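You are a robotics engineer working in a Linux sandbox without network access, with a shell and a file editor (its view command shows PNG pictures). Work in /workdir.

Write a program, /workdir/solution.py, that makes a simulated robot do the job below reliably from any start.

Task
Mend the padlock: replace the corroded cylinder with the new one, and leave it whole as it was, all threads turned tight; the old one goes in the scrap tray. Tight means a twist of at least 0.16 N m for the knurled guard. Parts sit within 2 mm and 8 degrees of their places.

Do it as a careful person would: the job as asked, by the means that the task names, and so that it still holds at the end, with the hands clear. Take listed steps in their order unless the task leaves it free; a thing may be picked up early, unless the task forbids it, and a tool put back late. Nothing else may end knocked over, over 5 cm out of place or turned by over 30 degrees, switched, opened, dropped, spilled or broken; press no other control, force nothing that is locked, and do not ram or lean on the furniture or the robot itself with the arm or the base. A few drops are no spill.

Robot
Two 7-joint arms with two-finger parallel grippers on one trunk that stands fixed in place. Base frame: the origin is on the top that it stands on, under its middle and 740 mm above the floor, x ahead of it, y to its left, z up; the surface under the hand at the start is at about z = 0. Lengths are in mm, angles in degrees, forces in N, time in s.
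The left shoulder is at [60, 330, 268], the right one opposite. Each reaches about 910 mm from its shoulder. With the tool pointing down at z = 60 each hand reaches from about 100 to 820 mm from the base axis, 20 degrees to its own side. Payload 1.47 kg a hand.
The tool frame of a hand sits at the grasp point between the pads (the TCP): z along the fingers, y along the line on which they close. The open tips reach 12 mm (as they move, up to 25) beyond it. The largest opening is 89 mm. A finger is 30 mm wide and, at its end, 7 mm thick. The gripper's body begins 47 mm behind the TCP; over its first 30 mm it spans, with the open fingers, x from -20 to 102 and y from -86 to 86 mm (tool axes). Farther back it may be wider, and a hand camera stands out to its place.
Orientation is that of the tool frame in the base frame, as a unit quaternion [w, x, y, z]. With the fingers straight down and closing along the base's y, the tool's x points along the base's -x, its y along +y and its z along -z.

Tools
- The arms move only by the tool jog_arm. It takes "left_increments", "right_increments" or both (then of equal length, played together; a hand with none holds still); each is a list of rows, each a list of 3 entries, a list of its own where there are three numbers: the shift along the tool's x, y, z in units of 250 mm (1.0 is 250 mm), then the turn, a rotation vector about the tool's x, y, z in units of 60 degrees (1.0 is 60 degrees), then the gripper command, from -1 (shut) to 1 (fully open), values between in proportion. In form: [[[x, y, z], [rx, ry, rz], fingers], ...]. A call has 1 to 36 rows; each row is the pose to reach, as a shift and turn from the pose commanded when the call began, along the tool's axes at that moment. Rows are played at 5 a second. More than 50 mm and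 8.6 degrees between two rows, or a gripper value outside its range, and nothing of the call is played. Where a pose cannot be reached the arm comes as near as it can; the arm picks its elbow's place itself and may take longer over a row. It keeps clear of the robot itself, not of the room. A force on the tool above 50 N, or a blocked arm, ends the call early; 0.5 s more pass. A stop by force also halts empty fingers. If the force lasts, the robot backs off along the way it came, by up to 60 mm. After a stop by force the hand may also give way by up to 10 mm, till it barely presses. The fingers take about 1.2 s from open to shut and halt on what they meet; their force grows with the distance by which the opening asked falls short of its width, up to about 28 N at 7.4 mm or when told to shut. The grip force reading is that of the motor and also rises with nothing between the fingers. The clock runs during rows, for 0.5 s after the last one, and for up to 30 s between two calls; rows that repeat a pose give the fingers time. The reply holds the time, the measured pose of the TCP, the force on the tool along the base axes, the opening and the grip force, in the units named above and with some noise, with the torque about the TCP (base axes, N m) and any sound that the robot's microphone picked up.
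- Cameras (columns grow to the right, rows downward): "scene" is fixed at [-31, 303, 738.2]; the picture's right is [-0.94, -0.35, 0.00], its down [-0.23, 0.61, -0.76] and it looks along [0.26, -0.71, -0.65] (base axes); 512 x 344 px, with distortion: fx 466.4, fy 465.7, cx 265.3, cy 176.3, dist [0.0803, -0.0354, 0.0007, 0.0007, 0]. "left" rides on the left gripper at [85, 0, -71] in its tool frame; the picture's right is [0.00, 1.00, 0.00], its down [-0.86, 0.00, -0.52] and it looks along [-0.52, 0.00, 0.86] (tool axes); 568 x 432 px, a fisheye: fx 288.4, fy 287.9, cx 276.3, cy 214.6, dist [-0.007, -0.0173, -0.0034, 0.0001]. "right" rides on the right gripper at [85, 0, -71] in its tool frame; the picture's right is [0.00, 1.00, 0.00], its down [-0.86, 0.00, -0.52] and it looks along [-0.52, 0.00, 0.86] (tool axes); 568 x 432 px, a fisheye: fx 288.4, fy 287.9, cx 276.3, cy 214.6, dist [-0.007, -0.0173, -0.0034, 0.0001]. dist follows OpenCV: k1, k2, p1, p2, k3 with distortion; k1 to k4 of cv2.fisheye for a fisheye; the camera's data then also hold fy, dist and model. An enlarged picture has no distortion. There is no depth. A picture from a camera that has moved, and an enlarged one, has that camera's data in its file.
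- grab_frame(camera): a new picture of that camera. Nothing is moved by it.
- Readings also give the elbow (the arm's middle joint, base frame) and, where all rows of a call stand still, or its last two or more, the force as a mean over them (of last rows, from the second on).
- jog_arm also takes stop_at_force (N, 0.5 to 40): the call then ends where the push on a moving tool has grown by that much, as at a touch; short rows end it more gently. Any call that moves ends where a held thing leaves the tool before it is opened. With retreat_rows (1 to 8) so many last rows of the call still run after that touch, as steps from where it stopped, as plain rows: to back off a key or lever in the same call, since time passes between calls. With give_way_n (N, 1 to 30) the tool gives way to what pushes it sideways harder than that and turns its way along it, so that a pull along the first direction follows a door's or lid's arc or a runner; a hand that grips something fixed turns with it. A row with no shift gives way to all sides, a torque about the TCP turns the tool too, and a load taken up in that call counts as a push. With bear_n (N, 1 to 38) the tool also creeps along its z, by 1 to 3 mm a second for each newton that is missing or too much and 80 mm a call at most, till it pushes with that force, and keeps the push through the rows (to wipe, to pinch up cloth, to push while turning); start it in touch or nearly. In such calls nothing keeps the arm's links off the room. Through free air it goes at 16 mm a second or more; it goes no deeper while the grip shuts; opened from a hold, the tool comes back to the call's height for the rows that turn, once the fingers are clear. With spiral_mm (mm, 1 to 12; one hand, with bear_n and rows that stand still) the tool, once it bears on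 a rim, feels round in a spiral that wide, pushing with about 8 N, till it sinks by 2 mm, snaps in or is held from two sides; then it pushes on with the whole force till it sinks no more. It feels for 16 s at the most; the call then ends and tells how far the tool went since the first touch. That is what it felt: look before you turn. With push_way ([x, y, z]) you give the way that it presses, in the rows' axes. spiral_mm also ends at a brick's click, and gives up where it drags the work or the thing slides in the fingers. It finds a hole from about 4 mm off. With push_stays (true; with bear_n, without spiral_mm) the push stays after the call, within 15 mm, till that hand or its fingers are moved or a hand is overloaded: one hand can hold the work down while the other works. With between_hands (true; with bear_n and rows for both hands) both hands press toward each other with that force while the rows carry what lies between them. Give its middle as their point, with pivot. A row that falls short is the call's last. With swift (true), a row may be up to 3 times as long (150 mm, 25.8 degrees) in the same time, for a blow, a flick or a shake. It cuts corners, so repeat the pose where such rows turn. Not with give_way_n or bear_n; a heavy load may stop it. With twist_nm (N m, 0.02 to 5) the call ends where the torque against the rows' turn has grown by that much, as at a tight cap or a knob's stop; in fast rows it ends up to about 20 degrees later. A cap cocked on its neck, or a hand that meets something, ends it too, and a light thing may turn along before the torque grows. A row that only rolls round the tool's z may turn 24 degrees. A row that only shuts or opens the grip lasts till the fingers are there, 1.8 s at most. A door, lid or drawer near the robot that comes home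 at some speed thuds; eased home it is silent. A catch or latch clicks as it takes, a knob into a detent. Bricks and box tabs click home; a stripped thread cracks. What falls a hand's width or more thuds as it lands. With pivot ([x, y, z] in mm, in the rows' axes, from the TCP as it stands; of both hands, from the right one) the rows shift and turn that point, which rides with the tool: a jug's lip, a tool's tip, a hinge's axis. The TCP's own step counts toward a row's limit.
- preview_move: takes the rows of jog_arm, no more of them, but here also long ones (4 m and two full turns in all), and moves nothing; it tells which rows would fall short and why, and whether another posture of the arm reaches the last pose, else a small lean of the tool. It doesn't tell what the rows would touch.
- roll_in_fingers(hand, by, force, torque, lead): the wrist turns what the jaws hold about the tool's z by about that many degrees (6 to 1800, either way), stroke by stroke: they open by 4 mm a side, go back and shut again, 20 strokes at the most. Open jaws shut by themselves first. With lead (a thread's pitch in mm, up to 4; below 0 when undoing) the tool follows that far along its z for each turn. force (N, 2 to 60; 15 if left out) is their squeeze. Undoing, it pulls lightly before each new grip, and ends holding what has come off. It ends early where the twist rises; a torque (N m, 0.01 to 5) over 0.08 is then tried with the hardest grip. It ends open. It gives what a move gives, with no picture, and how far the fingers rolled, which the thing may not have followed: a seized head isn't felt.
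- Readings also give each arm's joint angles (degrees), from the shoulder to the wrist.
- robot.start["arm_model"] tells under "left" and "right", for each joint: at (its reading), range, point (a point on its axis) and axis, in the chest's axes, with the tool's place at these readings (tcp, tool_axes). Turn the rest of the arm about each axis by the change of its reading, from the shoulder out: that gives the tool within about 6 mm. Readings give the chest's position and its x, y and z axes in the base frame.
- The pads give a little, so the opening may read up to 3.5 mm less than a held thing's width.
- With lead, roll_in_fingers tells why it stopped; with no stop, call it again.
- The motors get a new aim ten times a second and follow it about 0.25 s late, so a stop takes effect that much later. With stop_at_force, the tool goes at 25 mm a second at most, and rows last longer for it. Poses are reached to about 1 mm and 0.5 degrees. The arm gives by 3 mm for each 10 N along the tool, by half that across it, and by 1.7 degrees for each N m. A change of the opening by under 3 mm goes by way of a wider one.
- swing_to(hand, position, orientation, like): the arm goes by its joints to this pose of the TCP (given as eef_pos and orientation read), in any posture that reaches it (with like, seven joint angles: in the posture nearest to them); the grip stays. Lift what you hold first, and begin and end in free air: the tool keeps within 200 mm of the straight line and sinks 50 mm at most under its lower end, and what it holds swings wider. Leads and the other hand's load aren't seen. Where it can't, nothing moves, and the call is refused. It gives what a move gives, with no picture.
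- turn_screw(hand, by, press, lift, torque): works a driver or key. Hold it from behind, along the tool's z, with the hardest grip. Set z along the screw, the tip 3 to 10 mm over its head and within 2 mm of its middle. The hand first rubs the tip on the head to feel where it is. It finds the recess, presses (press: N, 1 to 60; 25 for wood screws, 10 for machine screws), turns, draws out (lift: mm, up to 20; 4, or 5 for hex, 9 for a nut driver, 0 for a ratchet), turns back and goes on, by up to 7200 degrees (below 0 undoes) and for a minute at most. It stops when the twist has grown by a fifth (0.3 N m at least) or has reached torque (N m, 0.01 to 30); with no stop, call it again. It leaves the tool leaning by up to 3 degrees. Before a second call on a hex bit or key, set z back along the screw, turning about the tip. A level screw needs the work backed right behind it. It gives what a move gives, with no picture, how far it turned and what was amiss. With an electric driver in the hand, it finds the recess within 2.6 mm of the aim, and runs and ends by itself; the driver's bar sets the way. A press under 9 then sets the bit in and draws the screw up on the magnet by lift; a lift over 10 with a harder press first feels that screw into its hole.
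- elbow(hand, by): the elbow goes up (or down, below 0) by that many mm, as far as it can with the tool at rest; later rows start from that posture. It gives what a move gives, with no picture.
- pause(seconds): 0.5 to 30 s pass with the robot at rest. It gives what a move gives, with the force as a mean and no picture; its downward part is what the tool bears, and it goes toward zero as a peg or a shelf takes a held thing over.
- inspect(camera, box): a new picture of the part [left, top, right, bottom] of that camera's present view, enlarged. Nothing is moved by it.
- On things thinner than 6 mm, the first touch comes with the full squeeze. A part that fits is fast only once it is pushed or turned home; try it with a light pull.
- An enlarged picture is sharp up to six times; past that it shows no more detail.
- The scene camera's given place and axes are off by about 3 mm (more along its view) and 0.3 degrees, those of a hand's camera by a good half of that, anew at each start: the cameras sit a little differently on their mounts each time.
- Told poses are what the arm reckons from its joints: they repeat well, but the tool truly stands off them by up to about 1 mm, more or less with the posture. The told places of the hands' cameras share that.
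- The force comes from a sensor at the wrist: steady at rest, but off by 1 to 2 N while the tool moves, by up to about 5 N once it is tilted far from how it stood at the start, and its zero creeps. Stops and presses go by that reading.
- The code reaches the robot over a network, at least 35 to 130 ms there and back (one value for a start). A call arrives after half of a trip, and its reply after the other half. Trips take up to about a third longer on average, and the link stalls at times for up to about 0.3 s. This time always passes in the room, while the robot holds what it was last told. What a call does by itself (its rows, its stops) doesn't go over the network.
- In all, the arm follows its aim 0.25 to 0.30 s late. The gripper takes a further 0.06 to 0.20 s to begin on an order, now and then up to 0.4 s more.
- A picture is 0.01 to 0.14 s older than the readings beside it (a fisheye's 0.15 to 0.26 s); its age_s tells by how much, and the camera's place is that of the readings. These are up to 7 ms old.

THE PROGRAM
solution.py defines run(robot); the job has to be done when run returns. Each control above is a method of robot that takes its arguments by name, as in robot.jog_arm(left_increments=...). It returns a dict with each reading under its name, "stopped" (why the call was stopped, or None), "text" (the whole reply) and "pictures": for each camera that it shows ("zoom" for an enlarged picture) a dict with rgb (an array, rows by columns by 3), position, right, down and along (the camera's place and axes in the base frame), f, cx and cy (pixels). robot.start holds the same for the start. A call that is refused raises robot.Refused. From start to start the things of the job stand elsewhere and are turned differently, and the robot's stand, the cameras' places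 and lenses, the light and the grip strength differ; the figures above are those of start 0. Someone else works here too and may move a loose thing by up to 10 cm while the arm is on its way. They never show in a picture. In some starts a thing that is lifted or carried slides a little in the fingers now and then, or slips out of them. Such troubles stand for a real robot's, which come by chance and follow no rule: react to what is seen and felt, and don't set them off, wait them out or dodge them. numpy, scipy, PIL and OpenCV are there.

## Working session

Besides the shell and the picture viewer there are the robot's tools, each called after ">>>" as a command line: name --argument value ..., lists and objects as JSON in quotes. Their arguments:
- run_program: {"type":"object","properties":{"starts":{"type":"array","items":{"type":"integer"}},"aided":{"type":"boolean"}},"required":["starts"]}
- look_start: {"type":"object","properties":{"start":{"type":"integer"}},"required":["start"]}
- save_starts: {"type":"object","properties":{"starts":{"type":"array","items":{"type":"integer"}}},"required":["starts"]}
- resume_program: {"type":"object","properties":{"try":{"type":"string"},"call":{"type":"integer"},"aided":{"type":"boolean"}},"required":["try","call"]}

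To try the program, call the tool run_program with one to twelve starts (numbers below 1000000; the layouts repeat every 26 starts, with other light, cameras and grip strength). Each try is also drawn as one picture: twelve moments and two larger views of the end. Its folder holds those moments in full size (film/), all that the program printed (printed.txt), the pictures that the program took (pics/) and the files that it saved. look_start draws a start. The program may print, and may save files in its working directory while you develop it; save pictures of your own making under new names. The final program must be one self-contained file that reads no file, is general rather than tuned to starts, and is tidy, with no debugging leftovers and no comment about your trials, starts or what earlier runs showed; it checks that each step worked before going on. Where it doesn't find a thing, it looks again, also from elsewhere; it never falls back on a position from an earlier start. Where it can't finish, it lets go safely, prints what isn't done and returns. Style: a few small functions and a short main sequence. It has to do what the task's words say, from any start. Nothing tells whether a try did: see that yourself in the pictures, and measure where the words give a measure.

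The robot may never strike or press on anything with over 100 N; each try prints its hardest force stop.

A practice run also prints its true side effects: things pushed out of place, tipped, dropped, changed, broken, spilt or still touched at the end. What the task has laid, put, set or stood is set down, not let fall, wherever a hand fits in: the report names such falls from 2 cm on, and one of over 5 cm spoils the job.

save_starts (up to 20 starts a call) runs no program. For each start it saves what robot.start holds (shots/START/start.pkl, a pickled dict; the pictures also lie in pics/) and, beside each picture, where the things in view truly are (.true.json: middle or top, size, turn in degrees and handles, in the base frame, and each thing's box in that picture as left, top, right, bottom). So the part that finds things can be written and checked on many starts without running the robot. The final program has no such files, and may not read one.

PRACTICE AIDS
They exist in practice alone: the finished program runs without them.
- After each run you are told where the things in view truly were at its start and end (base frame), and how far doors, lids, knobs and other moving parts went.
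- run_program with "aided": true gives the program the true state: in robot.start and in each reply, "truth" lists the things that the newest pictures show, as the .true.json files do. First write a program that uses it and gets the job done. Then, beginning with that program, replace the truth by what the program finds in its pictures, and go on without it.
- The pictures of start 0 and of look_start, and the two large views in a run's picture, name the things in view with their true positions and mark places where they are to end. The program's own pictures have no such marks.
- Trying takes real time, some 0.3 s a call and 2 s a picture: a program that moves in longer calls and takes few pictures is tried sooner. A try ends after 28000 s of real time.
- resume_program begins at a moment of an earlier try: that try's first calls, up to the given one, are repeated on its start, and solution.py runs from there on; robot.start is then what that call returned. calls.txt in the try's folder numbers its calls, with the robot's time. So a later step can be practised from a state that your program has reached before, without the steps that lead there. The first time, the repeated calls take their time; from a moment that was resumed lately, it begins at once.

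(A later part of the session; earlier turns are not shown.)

```bash
cd /workdir && cat src/1_shapes.py src/2_*.py src/3_*.py
```

```text
"""Mend the padlock with the right arm and its hand camera.

The cover and the guard come off and are stood on free table, the corroded cylinder goes into
the scrap tray, and the new cylinder, the guard and the cover go on. Things are found by colour
and measured by fitting their outlines to enlarged pictures. Poses are 4 x 4 matrices in the
base frame, in mm and degrees.
"""
from collections import namedtuple
from itertools import product

import cv2
import numpy as np
from numpy.linalg import inv, norm
from scipy import ndimage
from scipy.spatial.transform import Rotation

SHOULDER = np.array([60.0, -330.0, 268.0])
OPEN = 89.0
PITCH = 1.5
TIGHT = 0.16
SEEN = 0.55


    """A step did not work out, and may be tried again."""


class OutOfReach(Again):
    """The arm can take up none of the poses that would do."""


# ---------------------------------------------------------------- poses

def pose(at=(0, 0, 0), turn=(0, 0, 0)):
    """A shift and a rotation vector as a matrix."""
    matrix = np.eye(4)
    matrix[:3, :3] = Rotation.from_rotvec(turn, degrees=True).as_matrix()
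    matrix[:3, 3] = at
    return matrix


def about(axis, degrees):
    return pose(turn=np.eye(3)["xyz".index(axis)] * degrees)


def up(height):
    return pose((0, 0, height))


def downward(at, yaw, lean=0.0):
    """The tool pointing down, its camera's side toward yaw; a positive lean lowers that side."""
    return pose(at) @ about("z", yaw) @ about("y", lean) @ about("x", 180)


def moved(matrix, points):
    return np.asarray(points, float) @ matrix[:3, :3].T + matrix[:3, 3]


def turn_of(matrix):
    return Rotation.from_matrix(matrix[:3, :3]).as_rotvec(degrees=True)


def heading(vector):
    return np.degrees(np.arctan2(vector[1], vector[0]))


def wrapped(degrees):
    return (degrees + 180) % 360 - 180


def apart(a, b):
    """The distance and the angle between two poses."""
    return norm(a[:3, 3] - b[:3, 3]), norm(turn_of(inv(a) @ b))


# ---------------------------------------------------------------- shapes

def circle(radius, x=0.0, y=0.0, start=0.0, end=350.0, count=36):
    angles = np.radians(np.linspace(start, end, count))
    return np.c_[x + radius * np.cos(angles), y + radius * np.sin(angles)]


def oblong(length, width, radius):
    x, y = length / 2 - radius, width / 2 - radius
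    corners = ((x, y), (-x, y), (-x, -y), (x, -y))
    return np.vstack([circle(radius, *at, 90 * k, 90 * k + 90, 4) for k, at in enumerate(corners)])


def keyhole(radius, rib):
    """The cylinder's section: a round with a rib toward +x."""
    gap, end = np.degrees(np.arcsin(rib / radius)), radius + 2.5
    tip = [[end - 0.8, -rib], [end, 0.8 - rib], [end, rib - 0.8], [end - 0.8, rib]]
    return np.vstack([circle(radius, -2.5, 0, gap, 360 - gap, 28), tip])


def dotted(starts, ends, step=1.5):
    """Evenly spaced points on line segments, and the direction at each."""
    points, ways = [], []
    for a, b in zip(np.asarray(starts, float), np.asarray(ends, float)):
        count = max(1, round(norm(b - a) / step))
        points += [a + (b - a) * (k + 0.5) / count for k in range(count)]
        ways += [(b - a) / norm(b - a)] * count
    return np.array(points), np.array(ways)


def ring(outline, z):
    corners = np.c_[outline, np.full(len(outline), z)]
    return dotted(corners, np.roll(corners, -1, axis=0))


class Shape:
    """An upright prism with the rims of holes or bosses on its top and bottom."""

    def __init__(self, outline, bottom, top, above=(), below=()):
        self.low = np.r_[outline.min(0), bottom]
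        self.high = np.r_[outline.max(0), top]
        self.top, self.bottom = ring(outline, top), ring(outline, bottom)
        self.above = [ring(*rim) for rim in above]
        self.below = [ring(*rim) for rim in below]
        self.corners = np.vstack([self.top[0], self.bottom[0]])
        self.dots = np.vstack([self.corners] + [dots for dots, _ in self.above + self.below])

    def edges(self, eye):
        """Points and directions of the edges seen from eye, in the shape's own frame."""
        points, ways = self.top
        facing = np.cross(eye - points, ways)[:, 2] > 0
        faces = ((self.top, self.above, eye[2] > self.high[2]),
                 (self.bottom, self.below, eye[2] < self.low[2]))
        seen = []
        for (dots, _), rims, shown in faces:
            seen += [(dots[facing | shown], ways[facing | shown])] + rims * bool(shown)
        side = np.cross(eye, points)[:, 2] / norm(points[:, :2] - eye[:2], axis=1)
        flanks = [side.argmin(), side.argmax()]
        seen.append(dotted(self.bottom[0][flanks], points[flanks]))
        return np.vstack([dots for dots, _ in seen]), np.vstack([way for _, way in seen])


def tip_reach(opening):
    """How far the fingertips stand beyond the TCP; they swing on links."""
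    return np.sqrt(55.0 ** 2 - (opening / 2 - 8.9) ** 2) - 30.0


class Fingers:
    """The outline of the open fingers as their camera sees it, in the tool frame."""

    @staticmethod
    def edges(_eye):
        lines = np.array([[[15, 3, -1.85], [15, 6, -1.85]], [[15, 7.7, -4], [15, 7.7, -15]],
                          [[10, 0, -2], [-7, 0, -2]], [[-14.3, 0, -7], [-14.3, 0, -28]]])
        lines = lines + [0, OPEN / 2 - 0.1, tip_reach(OPEN)]
        lines = np.vstack([lines, lines * [1, -1, 1]])
        return dotted(lines[:, 0], lines[:, 1], 0.7)


def hand_boxes(opening):
    """Boxes round the links, the body, the camera, the wrist and the fingers (tool frame)."""
    pad, tip = opening / 2, tip_reach(opening)
    boxes = [[[-20, -pad - 42, -90], [20, pad + 42, tip - 50]], [[-38, -62, -150], [38, 62, -70]],
             [[20, -24, -125], [104, 24, -47]], [[-52, -52, -295], [52, 52, -150]]]
    for side, (thick, end) in product((-1, 1), ((8, 0), (13, 18), (26, 36))):
        near, far = sorted((side * pad, side * (pad + thick)))
        boxes.append([[-15, near, tip - 55], [15, far, tip - end]])
    return np.array(boxes, float)


# width: between the pads; bite: how far the fingertips reach down it; seat: its middle over the
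# body's top; looks, fits: the turns after which it looks the same, and is as it was; turns: those
# at which it has a side to be gripped by or to lie on
Part = namedtuple("Part", "name shape colour width bite seat looks fits turns")
KEYWAY = np.array([[-7, 0.45], [-4.6, -0.45], [-2.5, 0.45], [0, -0.4], [2.2, 0]])
CYLINDER = Shape(keyhole(7.5, 3.4), -17, 17,
                 above=[(circle(5.7, -2.5), 17),
                        (np.r_[KEYWAY + [0, 0.77], KEYWAY[::-1] - [0, 0.77]], 17.8)])
CYLINDER_TURNS = tuple(turn for turn in np.arange(0, 360, 22.5) if turn % 90 != 45)
COVER = Part("weather cover",
             Shape(oblong(64, 40, 4), -17, 17, above=[(circle(8.75), 17)],
                   below=[(oblong(60.6, 36.6, 2.5), -17)]),
             "yellow", 64, 24, 9, 180, 360, range(0, 360, 90))
GUARD = Part("knurled guard",
             Shape(circle(16.9), -11.5, 11.5, above=[(circle(9.45), 11.5)],
                   below=[(circle(13.6), -11.5)]),
             "dull", 34, 18, 11.5, 15, 15, range(0, 360, 30))
OLD = Part("corroded cylinder", CYLINDER, "dull", 20, 10.5, 3, 360, 360, CYLINDER_TURNS)
NEW = Part("new cylinder", CYLINDER, "yellow", 20, 18, 3, 360, 360, CYLINDER_TURNS)
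TRAY = Part("scrap tray",
            Shape(oblong(114, 89, 11), 13, 15, above=[(oblong(105, 80, 7.5), 15)]),
            "red", 89, 0, 0, 180, 180, ())
TRAY_FLOOR = 4.0
BODY = Shape(oblong(60, 35.6, 3.5), -8, 0, above=[(circle(13.4), 8), (keyhole(7.95, 4), 8)])
BODY_TOP = 100.0
BODY_SCREEN = (((-29, -17, -90), (29, 17, -1)), ((-11, -11, -1), (11, 11, 7)))
# length, width and height of the cradle's plate and cheeks, the body, its spigot and its boss
BODY_BLOCKS = ((112, 62, 7), (82, 50, 66), (64, 40, 92), (60, 36, BODY_TOP), (22, 22, 108))
# place and size of the arm's column and flange, and of the camera mast's foot and bracket
ROBOT_BLOCKS = ((SHOULDER, (70, 70, 330)), (SHOULDER, (100, 100, 20)),
                ((0, 0, 0), (90, 100, 100)), ((0, 0, 0), (146, 60, 122)))


# ---------------------------------------------------------------- pictures

# share: how much of the outline lies on edges; dots: how many points of it are in sight
Fit = namedtuple("Fit", "at share dots")


def in_the_way(eye, points, frame, boxes):
    """Which points lie behind boxes that are given in frame."""
    start, ends = moved(inv(frame), eye), moved(inv(frame), points)
    cuts = (np.asarray(boxes)[:, :, None] - start) / (ends - start + 1e-9)
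    enter, leave = cuts.min(1).max(2), cuts.max(1).min(2)
    return ((enter < leave) & (enter < 1) & (leave > 0)).any(0)


class View:
    """A picture and its camera's pose; screens are (frame, boxes) that may hide things in it."""

    def __init__(self, picture, camera, screens=()):
        self.picture, self.screens = picture, list(screens)
        self.eye, self.axes = camera[:3, 3], camera[:3, :3].T
        self.image = cv2.GaussianBlur(16 * np.sqrt(picture["rgb"].astype("f4")), (0, 0), 0.9)

    def pixels(self, points):
        camera = self.picture
        rays = (points - self.eye) @ self.axes.T
        if camera.get("model") == "fisheye":
            off = norm(rays[..., :2], axis=-1, keepdims=True) + 1e-9
            angle = np.minimum(np.arctan2(off, rays[..., 2:]), 1.4)
            flat = rays[..., :2] / off * angle * np.polyval([*camera["dist"][::-1], 1], angle ** 2)
        else:
            flat = rays[..., :2] / np.maximum(rays[..., 2:], 1e-3)
        return flat * [camera["f"], camera.get("fy", camera["f"])] + [camera["cx"], camera["cy"]]

    def scale(self, point):
        """Pixels for each mm at this point."""
        return self.picture["f"] / ((point - self.eye) @ self.axes[2])

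    def shows(self, points):
        pixels = self.pixels(points)
        shown = ((pixels > 3) & (pixels < np.array(self.image.shape[1::-1]) - 4)).all(1)
        for frame, boxes in self.screens:
            shown &= ~in_the_way(self.eye, points, frame, boxes)
        return shown

    def outline(self, shape, at):
        """The shape's visible edge points (own frame), with their pixels and normals."""
        points, ways = shape.edges(moved(inv(at), self.eye))
        shown = self.shows(moved(at, points))
        points, ways = points[shown], ways[shown]
        pixels = self.pixels(moved(at, points))
        along = self.pixels(moved(at, points + 0.1 * ways)) - pixels
        return points, pixels, along[:, ::-1] * [1, -1] / (norm(along, axis=1)[:, None] + 1e-9)


def sample(image, pixels):
    """The image at pixels of any array shape, interpolated."""
    flat = pixels.reshape(len(pixels), -1, 2).astype("f4")
    values = cv2.remap(image, flat, None, cv2.INTER_LINEAR, borderMode=cv2.BORDER_REPLICATE)
    return values.reshape(*pixels.shape[:-1], -1)


def nearest_edges(view, pixels, normals, window):
    """Offset and strength of the best edge on each normal."""
    steps = np.arange(-np.ceil(window) - 1, np.ceil(window) + 1.1, 0.5)
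    along = normals[:, None, None, ::-1] * [1, -1] * np.arange(-2, 3)[:, None]
    probes = pixels[:, None, None] + normals[:, None, None] * steps[:, None, None] + along
    profile = sample(view.image, probes).mean(2)
    slope, steps = norm(profile[:, 2:] - profile[:, :-2], axis=2), steps[1:-1]
    best = np.clip((slope * np.exp(-(steps / window) ** 2)).argmax(1), 1, len(steps) - 2)
    before, peak, after = (slope[np.arange(len(best)), best + k] for k in (-1, 0, 1))
    bend = np.minimum(before - 2 * peak + after, -1e-6)
    return steps[best] + np.clip(0.25 * (before - after) / bend, -1, 1), peak


def scan(view, shape, guesses, offsets):
    """Each guess at the offset where its outline lies best on edges, best guess first."""
    blur = 0.45 * view.scale(guesses[0][:3, 3])
    soft = cv2.GaussianBlur(view.image, (0, 0), blur)
    gy, gx = np.array(np.gradient(soft, axis=(0, 1))) * blur
    tensor = np.dstack([(gx * gx).sum(2), 2 * (gx * gy).sum(2), (gy * gy).sum(2)])
    found = []
    for guess in guesses:
        points, _, normals = (part[::2] for part in view.outline(shape, guess))
        if len(points) < 15:
            continue
        there = sample(tensor, view.pixels(moved(guess, points)[:, None] + offsets))
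        weights = np.c_[normals[:, 0] ** 2, normals.prod(1), normals[:, 1] ** 2]
        across = np.sqrt(np.abs((there * weights[:, None]).sum(2)))
        along = np.sqrt(np.abs(there[..., 0] + there[..., 2] - across ** 2))
        score = ((across - along) / (across + along + 3)).mean(0)
        found.append((score.max(), pose(offsets[score.argmax()]) @ guess))
    return [at for _, at in sorted(found, key=lambda entry: -entry[0])]


def fit(view, shape, guess, play, frame=np.eye(4)):
    """Pull the outline onto the edges; play is the expected shift and turn along frame's axes."""
    axes, play = frame[:3, :3], np.asarray(play, float)
    scale, change = view.scale(guess[:3, 3]), np.zeros(6)

    def placed(amounts):
        shift, turn = (amounts * play).reshape(2, 3) @ axes.T
        return pose(guess[:3, 3] + shift, turn) @ pose(-guess[:3, 3]) @ guess

    for reach in (1.6, 1.2, 0.8, 0.6, 0.4, 0.4, 0.4):
        points, pixels, normals = view.outline(shape, placed(change))
        if len(points) < 30:
            return Fit(guess, 0.0, 0)
        window = max(1.5, reach * scale)
        offsets, strength = nearest_edges(view, pixels, normals, window)
        nudged = [view.pixels(moved(placed(change + step), points)) for step in np.eye(6) / 100]
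        slopes = 100 * ((nudged - pixels) * normals).sum(2)
        weights = (strength > 1.5) / (1 + (3 * offsets / window) ** 2) * 20 / len(points)
        weighted = slopes * weights / max(0.5, 0.1 * scale) ** 2
        change += np.linalg.solve(weighted @ slopes.T + np.eye(6), weighted @ offsets - change)
    _, pixels, normals = view.outline(shape, placed(change))
    offsets, strength = nearest_edges(view, pixels, normals, max(4.0, 1.2 * scale))
    on_edge = (strength > 3.5) & (abs(offsets) < max(1.0, 0.45 * scale))
    return Fit(placed(change), on_edge.mean(), len(on_edge))


def grid(reach, step, axes=np.eye(3)[:2]):
    """Offsets in the plane of two axes."""
    steps = np.arange(-reach, reach + step / 2, step)
    return np.array(list(product(steps, steps))) @ axes


def measure(view, shape, guesses, offsets, play, frame=np.eye(4)):
    """The best fit that starts from the most promising guesses."""
    fits = [fit(view, shape, at, play, frame) for at in scan(view, shape, guesses, offsets)[:6]]
    fits.append(fit(view, shape, guesses[0], play, frame))
    return max(fits, key=lambda found: found.share)


# ---------------------------------------------------------------- the arm

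def line(a, b, step=30.0):
    """Poses on the straight way from a to b, short enough to be rows."""
    distance, angle = apart(a, b)
    count = int(max(distance / step, angle / 7.5)) + 1
    turn = turn_of(b @ inv(a))
    return [pose(a[:3, 3] + (b - a)[:3, 3] * s, turn * s) @ pose(-a[:3, 3]) @ a
            for s in np.arange(1, count + 1) / count]


def polar(tool):
    """A tool pose as radius and bearing from the shoulder, height, wrist roll and lean."""
    out = tool[:3, 3] - SHOULDER
    roll = wrapped(heading(tool[:3, 1]) + 90 - heading(out))
    return np.array([norm(out[:2]), heading(out), tool[2, 3], roll,
                     -np.degrees(np.arcsin(tool[2, 0]))])


def from_polar(radius, bearing, height, roll=0.0, lean=0.0):
    at = moved(about("z", bearing), [radius, 0, height]) + [*SHOULDER[:2], 0]
    return downward(at, bearing + roll, lean)


def arc(a, b):
    """Poses on the way from a to b that leads round the arm's own column."""
    start, end = polar(a), polar(b)
    radial, bearing, rise, roll, lean = end - start
    length = norm([radial, np.radians(bearing) * max(start[0], end[0]), rise])
    count = int(max(length / 30, norm([bearing + roll, lean]) / 7)) + 1
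    return [from_polar(*start + (end - start) * k / count) for k in range(1, count)] + [b]


def wrist_room(tool):
    """How far the wrist stays from the shoulder; the elbow cannot fold much under 125 mm."""
    out = moved(tool, [0, 0, -247]) - SHOULDER
    along = out @ tool[:3, 2]
    return np.hypot(along, norm(out - along * tool[:3, 2]) - 76)


def swing(robot, hand, tool, **options):
    x, y, z, w = Rotation.from_matrix(tool[:3, :3]).as_quat().tolist()
    return robot.swing_to(hand=hand, position=tool[:3, 3].tolist(), orientation=[w, x, y, z],
                          **options)


class Arm:
    """The right arm: its readings, its moves, its camera and the part that it holds, whose pose
    it keeps up to date in places."""

    def __init__(self, robot, places):
        self.robot, self.places, self.opening = robot, places, OPEN
        self.part = self.hold = None
        self.camera = pose((85, 0, -71), (0, -31.13, 0)) @ about("z", 90)
        self.lens = robot.grab_frame(camera="right")["pictures"]["right"]
        self.note(robot.start)

    def note(self, reply):
        w, x, y, z = reply["right_orientation"]
        self.at = pose(reply["right_eef_pos"], Rotation.from_quat([x, y, z, w]).as_rotvec(True))
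        self.force = np.array(reply.get("right_mean force", reply["right_ft_force"]))
        self.twist = reply["right_ft_torque"][2]
        self.width, self.stopped = reply["right_grip_width"], reply["stopped"]
        self.time, self.reply = reply["time_s"], reply  # DEV
        if self.part:
            self.places[self.part] = self.at @ self.hold
        if self.part and (self.width < 12 or "left the tool" in (self.stopped or "")):
            part, self.part = self.part, None
            raise Again(f"the {part.name} slipped out of the fingers")

    def rows(self, poses):
        fingers = float(np.clip(2 * self.opening / OPEN - 1, -1, 1))
        rows, last = [], np.zeros(3)
        for step in inv(self.at) @ np.array(poses):
            turn = turn_of(step)
            other_way = turn * (1 - 360 / (norm(turn) + 1e-9))
            last = turn if norm(turn - last) < norm(other_way - last) else other_way
            rows.append([(step[:3, 3] / 250).tolist(), (last / 60).tolist(), fingers])
        return rows

    def jog(self, poses, **options):
        """Pass through the poses; tells whether the end was reached without a stop."""
        while poses:
            poses = line(self.at, poses[0], 40) + poses[1:]
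            self.note(self.robot.jog_arm(right_increments=self.rows(poses[:20]), **options))
            if self.stopped and "as much as was asked" not in self.stopped:  # DEV
                log(self, "stop:", self.stopped[:100])  # DEV
            if self.stopped:
                return False
            poses = poses[20:]
        return True

    def go(self, tool, step=30.0, **options):
        return self.jog(line(self.at, tool, step), **options)

    def rest(self):
        self.note(self.robot.pause(seconds=0.5))

    def touch(self, depth, force=3):
        """Go down gently by this much at most; tells whether something was met."""
        return not self.go(up(-depth) @ self.at, 2, stop_at_force=force)

    def settle(self, tool):
        """Take up what the joints lag behind their aim."""
        for _ in range(4):
            distance, angle = apart(self.at, tool)
            if distance < 0.35 and angle < 0.35:
                break
            self.go(pose(0.4 * (self.at - tool)[:3, 3]) @ tool)

    def fingers(self, opening):
        self.opening = min(opening, OPEN)
        self.jog([self.at])

    def release(self, gap=14):
        self.part = None
        self.fingers(self.width + gap)

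    def load(self):
        """The box round the held part in the tool frame, if there is one."""
        if not self.part:
            return []
        corners = moved(self.hold, self.part.shape.corners)
        return [[corners.min(0), corners.max(0)]]

    def reaches(self, poses):
        rows = self.rows(poses[::-1][::len(poses) // 30 + 1][::-1])
        try:
            return "fall short" not in self.robot.preview_move(right_increments=rows)["text"]
        except self.robot.Refused:
            return False

    def view(self, picture):
        screens = [(self.at, hand_boxes(self.width)[4:])]
        return View(picture, self.at @ self.camera,
                    screens + [(self.at, [box]) for box in self.load()])

    def look(self):
        self.rest()
        return self.view(self.robot.grab_frame(camera="right")["pictures"]["right"])

    def zoom(self, point, radius):
        """An enlarged picture of a ball round the point."""
        self.rest()
        whole, size = self.view(self.lens), np.array(self.lens["rgb"].shape[1::-1])
        half = max(40, self.lens["f"] * radius / norm(point - whole.eye))
        middle = np.clip(whole.pixels(point), 0, size)
        box = np.r_[np.maximum(middle - half, 0), np.minimum(middle + half, size)].astype(int)
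        picture = self.robot.inspect(camera="right", box=box.tolist())["pictures"]["zoom"]
        if picture["along"] @ whole.axes[2] < 0.9995:  # DEV
            log(self, "RE-AIMED", box)  # DEV
        return self.view(picture)

    def calibrate(self):
        """Find how the camera sits on its mount, from where it sees the open fingers."""
        view = self.zoom(self.at[:3, 3], 57)
        view.screens.clear()
        guesses = [pose(depth * view.axes[2]) @ self.at for depth in (0, -4, 4)]
        found = measure(view, Fingers, guesses, grid(5, 0.5, view.axes[:2]), [3, 3, 3, 0, 0, 0],
                        self.at)
        if found.share > 0.8:
            self.camera = inv(found.at) @ self.at @ self.camera
        log(self, "camera", self.camera[:3, 3] - [85, 0, -71], found.share)  # DEV
        return found.share > 0.8


def log(arm, *words):  # DEV
    np.set_printoptions(suppress=True, precision=1, linewidth=200)  # DEV
    words = [f"{w[:3, 3]}{(turn_of(w) if w[2, 2] > -0.7 else turn_of(w @ about('x', 180))).round(1)}{'v' * bool(w[2, 2] <= -0.7)}" if getattr(w, "shape", 0) == (4, 4) else round(w, 2) if isinstance(w, float) else w for w in words]  # DEV
    with open("log.txt", "a") as file:  # DEV
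        print(f"{arm.time:.0f}", *words, file=file)  # DEV
# DEV
# DEV
```

```bash
cd /workdir && cat src/4_*.py src/5_*.py
```

```text
# ---------------------------------------------------------------- the bench

CELL = 3.0
CELLS = np.dstack(np.meshgrid(np.arange(-60, 520, CELL), np.arange(-780, 90, CELL), [0],
                              indexing="ij"))
NEAR = norm(CELLS[..., :2] - [200, -330], axis=2) < 220


def log_colours(view, points):
    return np.log(sample(view.image, view.pixels(points)) ** 2 / 256 + 6)


def colours(view, height):
    """Masks over the cells, seen at this height: bare table, yellow and red."""
    points = CELLS + [0, 0, height]
    rgb = log_colours(view, points)
    tint = rgb[..., [0, 2]] - rgb[..., 1:2]
    shown = view.shows(points.reshape(-1, 3)).reshape(NEAR.shape)
    counts, *bins = np.histogram2d(*tint[NEAR & shown].T, bins=100, range=[[-1, 1]] * 2)
    peak = np.unravel_index(ndimage.gaussian_filter(counts, 1.5).argmax(), counts.shape)
    red, blue = np.moveaxis(tint - [bins[0][peak[0]] + 0.01, bins[1][peak[1]] + 0.01], 2, 0)
    tinted = shown & (abs(red + blue) < 0.17) & (abs(red - blue) < 0.22)
    usual = ndimage.gaussian_filter(rgb[..., 1] * tinted, 7) / (
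        ndimage.gaussian_filter(1.0 * tinted, 7) + 1e-9)
    return {"table": tinted & (abs(rgb[..., 1] - usual) < 0.27),
            "yellow": shown & (red - blue > 0.6) & (blue < -0.2) & (red < 0.85),
            "red": shown & (red > 0.7) & (blue > -0.15)}


def block(frame, length, width, height):
    """Points that fill a block standing on the table under frame."""
    sides = [np.linspace(-size / 2, size / 2, int(size / 8) + 2) for size in (length, width)]
    points = list(product(*sides, np.linspace(0, height, int(height / 10) + 2)))
    return moved(up(-frame[2, 3]) @ frame, points)


def within(frame, length, width):
    """The cells under a rectangle."""
    local = abs(moved(inv(frame), CELLS))
    return (local[..., 0] < length / 2) & (local[..., 1] < width / 2)


def patches(mask):
    """The connected pieces of a mask, largest first."""
    labels, _ = ndimage.label(mask)
    sizes = np.bincount(labels[mask])
    return [labels == k for k in np.argsort(-sizes)[:60] if sizes[k]]


def opened(mask, cells):
    return ndimage.binary_opening(mask, np.ones((cells, cells)))


class Bench:
    """A map of the table from several views: what is free, and how high the rest may stand."""

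    def __init__(self, views, body):
        self.views = views
        self.fixed = norm(CELLS[..., :2] - SHOULDER[:2], axis=2) < 68
        if body is not None:
            self.fixed |= within(body, 124, 74)
        bare = np.any([colours(view, 0)["table"] for view in views], axis=0)
        self.free = patches(opened(~opened(~bare, 2), 3) | self.fixed)[0] & ~self.fixed
        self.room = ndimage.distance_transform_edt(self.free) * CELL
        raised = [colours(view, 17) for view in views]
        self.votes = {name: sum(masks[name].astype(int) for masks in raised)
                      for name in ("yellow", "red")}
        self.beyond = np.cumsum(self.free[::-1], axis=0)[::-1] == 0
        self.leaflet = self.find_leaflet()
        past_edge = np.cumsum(self.free.sum(0) > 20) < 2
        self.loose = ~self.free & ~self.fixed & (self.leaflet == 0) & ~past_edge
        self.obstacles = np.zeros((0, 3))

    def find_leaflet(self):
        """How far each cell lies behind the foot of the leaning leaflets."""
        x, taken = CELLS[..., 0], ~self.free & ~self.fixed
        deep = self.beyond | ndimage.binary_opening(taken, np.ones((45, 1)))
        board = deep & (x > 250) & (self.votes["yellow"] + self.votes["red"] == 0)
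        foot = ndimage.median_filter(np.where(board & self.free.any(0), x, x.max()).min(0), 21)
        foot = np.where(foot > 450, ndimage.minimum_filter(foot, 17), foot)
        return np.maximum(x - foot + CELL, 0)

    def blobs(self, part, known=False):
        """Middles of the patches, outside the known cells, that could be this part."""
        if part.colour == "dull":
            coloured = self.votes["yellow"] + self.votes["red"] > 1
            mask = opened(self.loose & ~coloured, 3 if part is GUARD else 2)
        else:
            mask = self.loose & (self.votes[part.colour] > 0)
        area = np.prod((part.shape.high - part.shape.low)[:2]) / CELL ** 2
        return [CELLS[patch].mean(0) for patch in patches(mask & np.logical_not(known))
                if area / 6 < patch.sum() < area * 5]

    def taken_by(self, part, at):
        """The cells round a part, and those that it hides in the nearest view."""
        eye = min((view.eye for view in self.views), key=lambda eye: norm(eye - at[:3, 3]))
        box = [part.shape.low - 5, part.shape.high + 5]
        hidden = in_the_way(eye, CELLS.reshape(-1, 3), at, [box]).reshape(NEAR.shape)
        return hidden | (norm(CELLS[..., :2] - at[:2, 3], axis=2) < norm(part.shape.high) + 8)

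    def set_obstacles(self, solids, spared=False):
        """Points on all that the hand must not meet: the solids, and the cells not spared."""
        heights = np.where(spared, 0, 1.4 * self.leaflet + 36.0 * self.loose)
        tops = np.dstack([CELLS[..., :2], np.minimum(heights, 270)])[::2, ::2]
        tops = tops[tops[..., 2] > 0]
        self.obstacles = np.vstack([tops, tops[tops[:, 2] == 36] - [0, 0, 18], *solids])

    def clearance(self, tool, opening, load=()):
        """The least distance from the hand, the forearm's end and the boxes of the load to an
        obstacle, or to the far end of the map, over which only what is high may reach."""
        points = self.obstacles[self.obstacles[:, 2] > tool[2, 3] - 100]
        points = points[norm(points[:, :2] - tool[:2, 3], axis=1) < 300]
        inward = moved(inv(tool), SHOULDER) * [1, 1, 0]
        forearm = 55 * inward / norm(inward) + [[-50, -50, -295], [50, 50, -205]]
        x, _, z = hand_corners(tool, opening).T
        return min(gap_to(points, tool, [*hand_boxes(opening), forearm, *load]),
                   (CELLS[-1, 0, 0] + 100 * (z > 300) - x).min())


def gap_to(points, frame, boxes):
    """The least distance, up to 40 mm, from the points to boxes that are given in frame."""
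    points, boxes = moved(inv(frame), points), np.array(boxes)[:, :, None]
    gaps = np.maximum(np.maximum(boxes[:, 0] - points, points - boxes[:, 1]), 0)
    return np.sqrt((gaps ** 2).sum(2).min(initial=1600.0))


def hand_corners(tool, opening):
    return moved(tool, [corner for box in hand_boxes(opening) for corner in product(*box.T)])


def over_table(tool, opening):
    return hand_corners(tool, opening)[:, 2].min()


# ---------------------------------------------------------------- getting about and finding

# the shifts and turns by which a pose may differ from its guess
RESTING = [3, 3, 0.4, 0.15, 0.15, 8]
SEATED = [2, 2, 0.4, 0.3, 0.3, 2]
HELD = [2, 0.3, 2, 0.5, 4, 3]
SURVEYS = ((-50, 0, 50), (-85, -25, 25, 80))


class Job:
    """What is known so far: the table's map, the padlock, what is on it, where each part was
    last, the hand's way since the last survey, and the poses at which something went wrong."""

    def __init__(self, robot):
        self.bench = self.body = self.stroke_ends = None
        self.places, self.mounted, self.mishaps = {}, [OLD, GUARD, COVER], []
        self.arm = Arm(robot, self.places)
        self.trail = [self.arm.at]

    def seat(self, part):
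        return self.body @ up(part.seat)

    def in_tray(self, spot):
        tray = self.places.get(TRAY)
        return tray is not None and (abs(moved(inv(tray), spot)) < [52, 40, 25]).all()

    def map_obstacles(self, spared=False, others=()):
        solids = [block(pose(at), *size) for at, size in ROBOT_BLOCKS] + list(others)
        if self.body is not None:
            solids += [block(self.body, *size) for size in BODY_BLOCKS]
            solids += [moved(self.seat(part), part.shape.corners) for part in self.mounted]
        self.bench.set_obstacles(solids, spared)

    def others(self, part):
        """The other parts that rest on the table or in the tray, with their poses."""
        return [(other, at) for other, at in self.places.items()
                if other is not part and other not in self.mounted]

    def map_round(self, part, at):
        """Map the obstacles for handling the part at this pose."""
        if self.in_tray(at[:3, 3]):
            spared = within(self.places[TRAY], 136, 111)
        else:
            spared = self.bench.taken_by(part, at)
        self.map_obstacles(spared, [moved(place, other.shape.dots[::3])
                                    for other, place in self.others(part)])


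def route(job, goal, beyond=()):
    """The lowest clear way to the goal, if the arm can go it and on to the poses beyond."""
    arm = job.arm
    low = min(arm.at[2, 3], goal[2, 3])
    for height in [low] + [z for z in (115, 150, 185, 230, 280, 330) if z > low + 10]:
        start, end = (up(max(0, height - tool[2, 3])) @ tool for tool in (arm.at, goal))
        across = arc(start, end)
        if job.bench and any(job.bench.clearance(tool, arm.width, arm.load()) < 18
                             for tool in across):
            continue
        way = line(arm.at, start) + [start] + across + [end] + line(end, goal)
        if arm.reaches(way + list(beyond)):
            return way
    return None


def retrace(job):
    """Go back by the way that the hand has come since the last survey."""
    nearest = np.argmin([sum(apart(job.arm.at, tool)) for tool in job.trail])
    log(job.arm, "retrace", nearest, len(job.trail))  # DEV
    job.arm.jog(job.trail[nearest::-1])
    del job.trail[1:]


def travel(job, goal, way=None):
    arm, way = job.arm, way or route(job, goal)
    if not way:
        retrace(job)
        raise Again("there is no clear way for the arm")
    job.trail += line(job.trail[-1], way[0]) + way
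    if arm.jog(way) and apart(arm.at, goal)[0] > 3:
        arm.go(goal)
    if apart(arm.at, goal)[0] > 3:
        log(arm, "short", arm.at, goal, arm.stopped)  # DEV
        raise Again("the arm did not get to its goal")


def strain(job, tool, opening):
    """How awkward a pose is for the hand and the arm; infinite where it will not do."""
    room, roll = wrist_room(tool), abs(polar(tool)[3])
    if room < 85 or roll > 170 or over_table(tool, opening) < 1.5:
        return np.inf
    clearance = min(job.bench.clearance(up(z) @ tool, opening) for z in (0, 25))
    if clearance < 4:
        return np.inf
    return max(0, 16 - clearance) * 1.5 + max(0, 140 - room) / 5 + max(0, roll - 45) / 20


def approach(job, options, rise):
    """Go to hover over the cheapest of the (cost, tool pose) options that the arm can reach; a
    pose costs more each time that something has gone wrong at it."""
    def price(option):
        cost, tool = option
        return cost + 8 * sum(norm((tool - bad)[:2, 3]) < 15 and apart(tool, bad)[1] < 12
                              for bad in job.mishaps)

    options = sorted((option for option in options if option[0] < np.inf), key=price)
    for cost, tool in options[:60]:
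        way = route(job, up(rise) @ tool, [up(rise / 2) @ tool, tool])
        log(job.arm, "option", len(options), cost, tool, polar(tool), wrist_room(tool), bool(way))  # DEV
        if way:
            travel(job, up(rise) @ tool, way)
            return tool
    raise OutOfReach("there is no pose that the arm can reach")


def survey(job, bearings=SURVEYS[0]):
    """Map the table from above, from several sides."""
    arm, views = job.arm, []
    for bearing in sorted(bearings, reverse=bool(polar(arm.at)[1] > 0)):
        travel(job, from_polar(200, bearing, 330))
        views.append(arm.look())
        job.trail = [arm.at]
    job.bench = Bench(views, job.body)
    job.map_obstacles()


def lowest(part, at):
    return moved(at, part.shape.corners)[:, 2].min()


def resting(part, at):
    """The pose, raised or lowered till the part just touches the table."""
    return up(-lowest(part, at)) @ at


def stances(job, part, spot):
    """The ways in which the part can stand or lie at a spot, but for turning it end for end."""
    step = 12 if part.shape is CYLINDER else 6
    place = pose((*spot[:2], TRAY_FLOOR * (part is not TRAY and job.in_tray(spot))))
    lying = [resting(part, about("x", 90) @ about("z", turn)) for turn in part.turns
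             if turn < part.looks]
    return ([place @ about("z", yaw) @ up(part.shape.high[2]) for yaw in range(0, part.looks, step)]
            + [place @ about("z", yaw) @ at for at in lying for yaw in range(0, 180, step)])


def twins(at, period):
    return [at @ about("z", yaw) for yaw in range(0, 360, period)]


def lies(at):
    return abs(at[2, 2]) < 0.5


def is_brass(view, at):
    """Whether the cylinder seen at this pose has the colour of new brass."""
    points = moved(at, list(product((-5, -2.5, 0), (-2.5, 0, 2.5), range(-14, 15, 2))))
    rgb = log_colours(view, points)[view.shows(points)]
    return len(rgb) > 0 and np.median(rgb[:, 1] - rgb[:, 2]) > 0.47


def look_for(job, part, guesses, reach, play=RESTING):
    """Fit a resting part, either end up, to a picture taken from where the hand is. Of poses that
    look the same, the one that is turned least from the part's last is taken."""
    view = job.arm.zoom(guesses[0][:3, 3], norm(part.shape.high) + reach)
    if job.body is not None:
        view.screens.append((job.body, BODY_SCREEN))
    found = measure(view, part.shape, guesses, grid(reach, 1.0), play)
    other = fit(view, part.shape, found.at @ about("x", 180), play)
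    log(job.arm, "see", part.name, found.at, found.share, found.dots, "flipped", other.share, other.dots)  # DEV
    if part.shape is CYLINDER and is_brass(view, found.at) != (part is NEW):
        log(job.arm, "wrong colour")  # DEV
        return Fit(found.at, 0.0, 0)
    if other.dots * (other.share - 0.35) > found.dots * (found.share - 0.35) + 3:
        found = other
    last = job.places.get(part, found.at)
    return found._replace(at=min(twins(found.at, part.looks), key=lambda at: apart(at, last)[1]))


def see(job, part, guesses, reach=6):
    """The pose of a part that has to be near the guesses."""
    found = look_for(job, part, guesses, reach)
    if found.share < SEEN:
        raise Again(f"the {part.name} is not where it was expected")
    job.places[part] = found.at
    return found.at


def look_closer(job, part, at):
    """Look again from near by; at a lying part along its axis, to tell its top from its bottom."""
    bearing = polar(at)[1]
    yaws = heading(at[:3, 2]) + np.array([0, 180]) if lies(at) else bearing + np.array([0, 45, -45])
    views = [pose(at[:3, 3]) @ about("z", yaw) @ downward((60 * lies(at), 0, z), 0)
             for yaw in yaws for z in (130, 190, 270)]
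    options = [(strain(job, tool, OPEN) + tool[2, 3] / 20, tool) for tool in views]
    approach(job, options + [(100, job.arm.at)], 0)
    return look_for(job, part, [at] + stances(job, part, at[:3, 3]), 6)


def examine(job, part, spot):
    """Go and see whether the part rests at this spot."""
    radius, bearing = polar(pose(spot))[:2]
    views = [from_polar(max(200, radius - back), np.clip(bearing, -limit, limit), 280)
             for limit in (95, 60) for back in (30, 100, radius)]
    approach(job, enumerate(views), 0)
    found = look_for(job, part, stances(job, part, spot), 14)
    if found.share > 0.35 and (found.share < 0.68 or lies(found.at)):
        return look_closer(job, part, found.at)
    return found


def candidates(job, part):
    """The spots that could be the part: first those that the other parts do not account for,
    and the nearest to its last place."""
    last = job.places.get(part, job.body)[:3, 3]
    known = np.any([within(at, *(other.shape.high - other.shape.low)[:2] + 16)
                    for other, at in job.others(part)], axis=0)
    spots = []
    for blobs in (job.bench.blobs(part, known), job.bench.blobs(part)):
        spots += [spot for spot in sorted(blobs, key=lambda spot: norm(spot - last))[:5]
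                  if all(norm(spot - other) > 8 for other in spots)]
    return spots


def find(job, part):
    """Look for a part on the table. A yellow thing that rests in no way that the part can rest
    in is taken to lean on something, and is pushed clear for the next look."""
    best = Fit(None, 0.35, 0)
    for bearings in SURVEYS:
        survey(job, bearings)
        for spot in candidates(job, part):
            found = examine(job, part, spot)
            if found.share > SEEN:
                job.places[part] = found.at
                return found.at
            best = max(best, found, key=lambda fitted: fitted.share)
    if part.colour == "yellow" and best.at is not None:
        job.map_round(part, best.at)
        nudge(job, part, best.at)
    raise Again(f"the {part.name} was not found")
```

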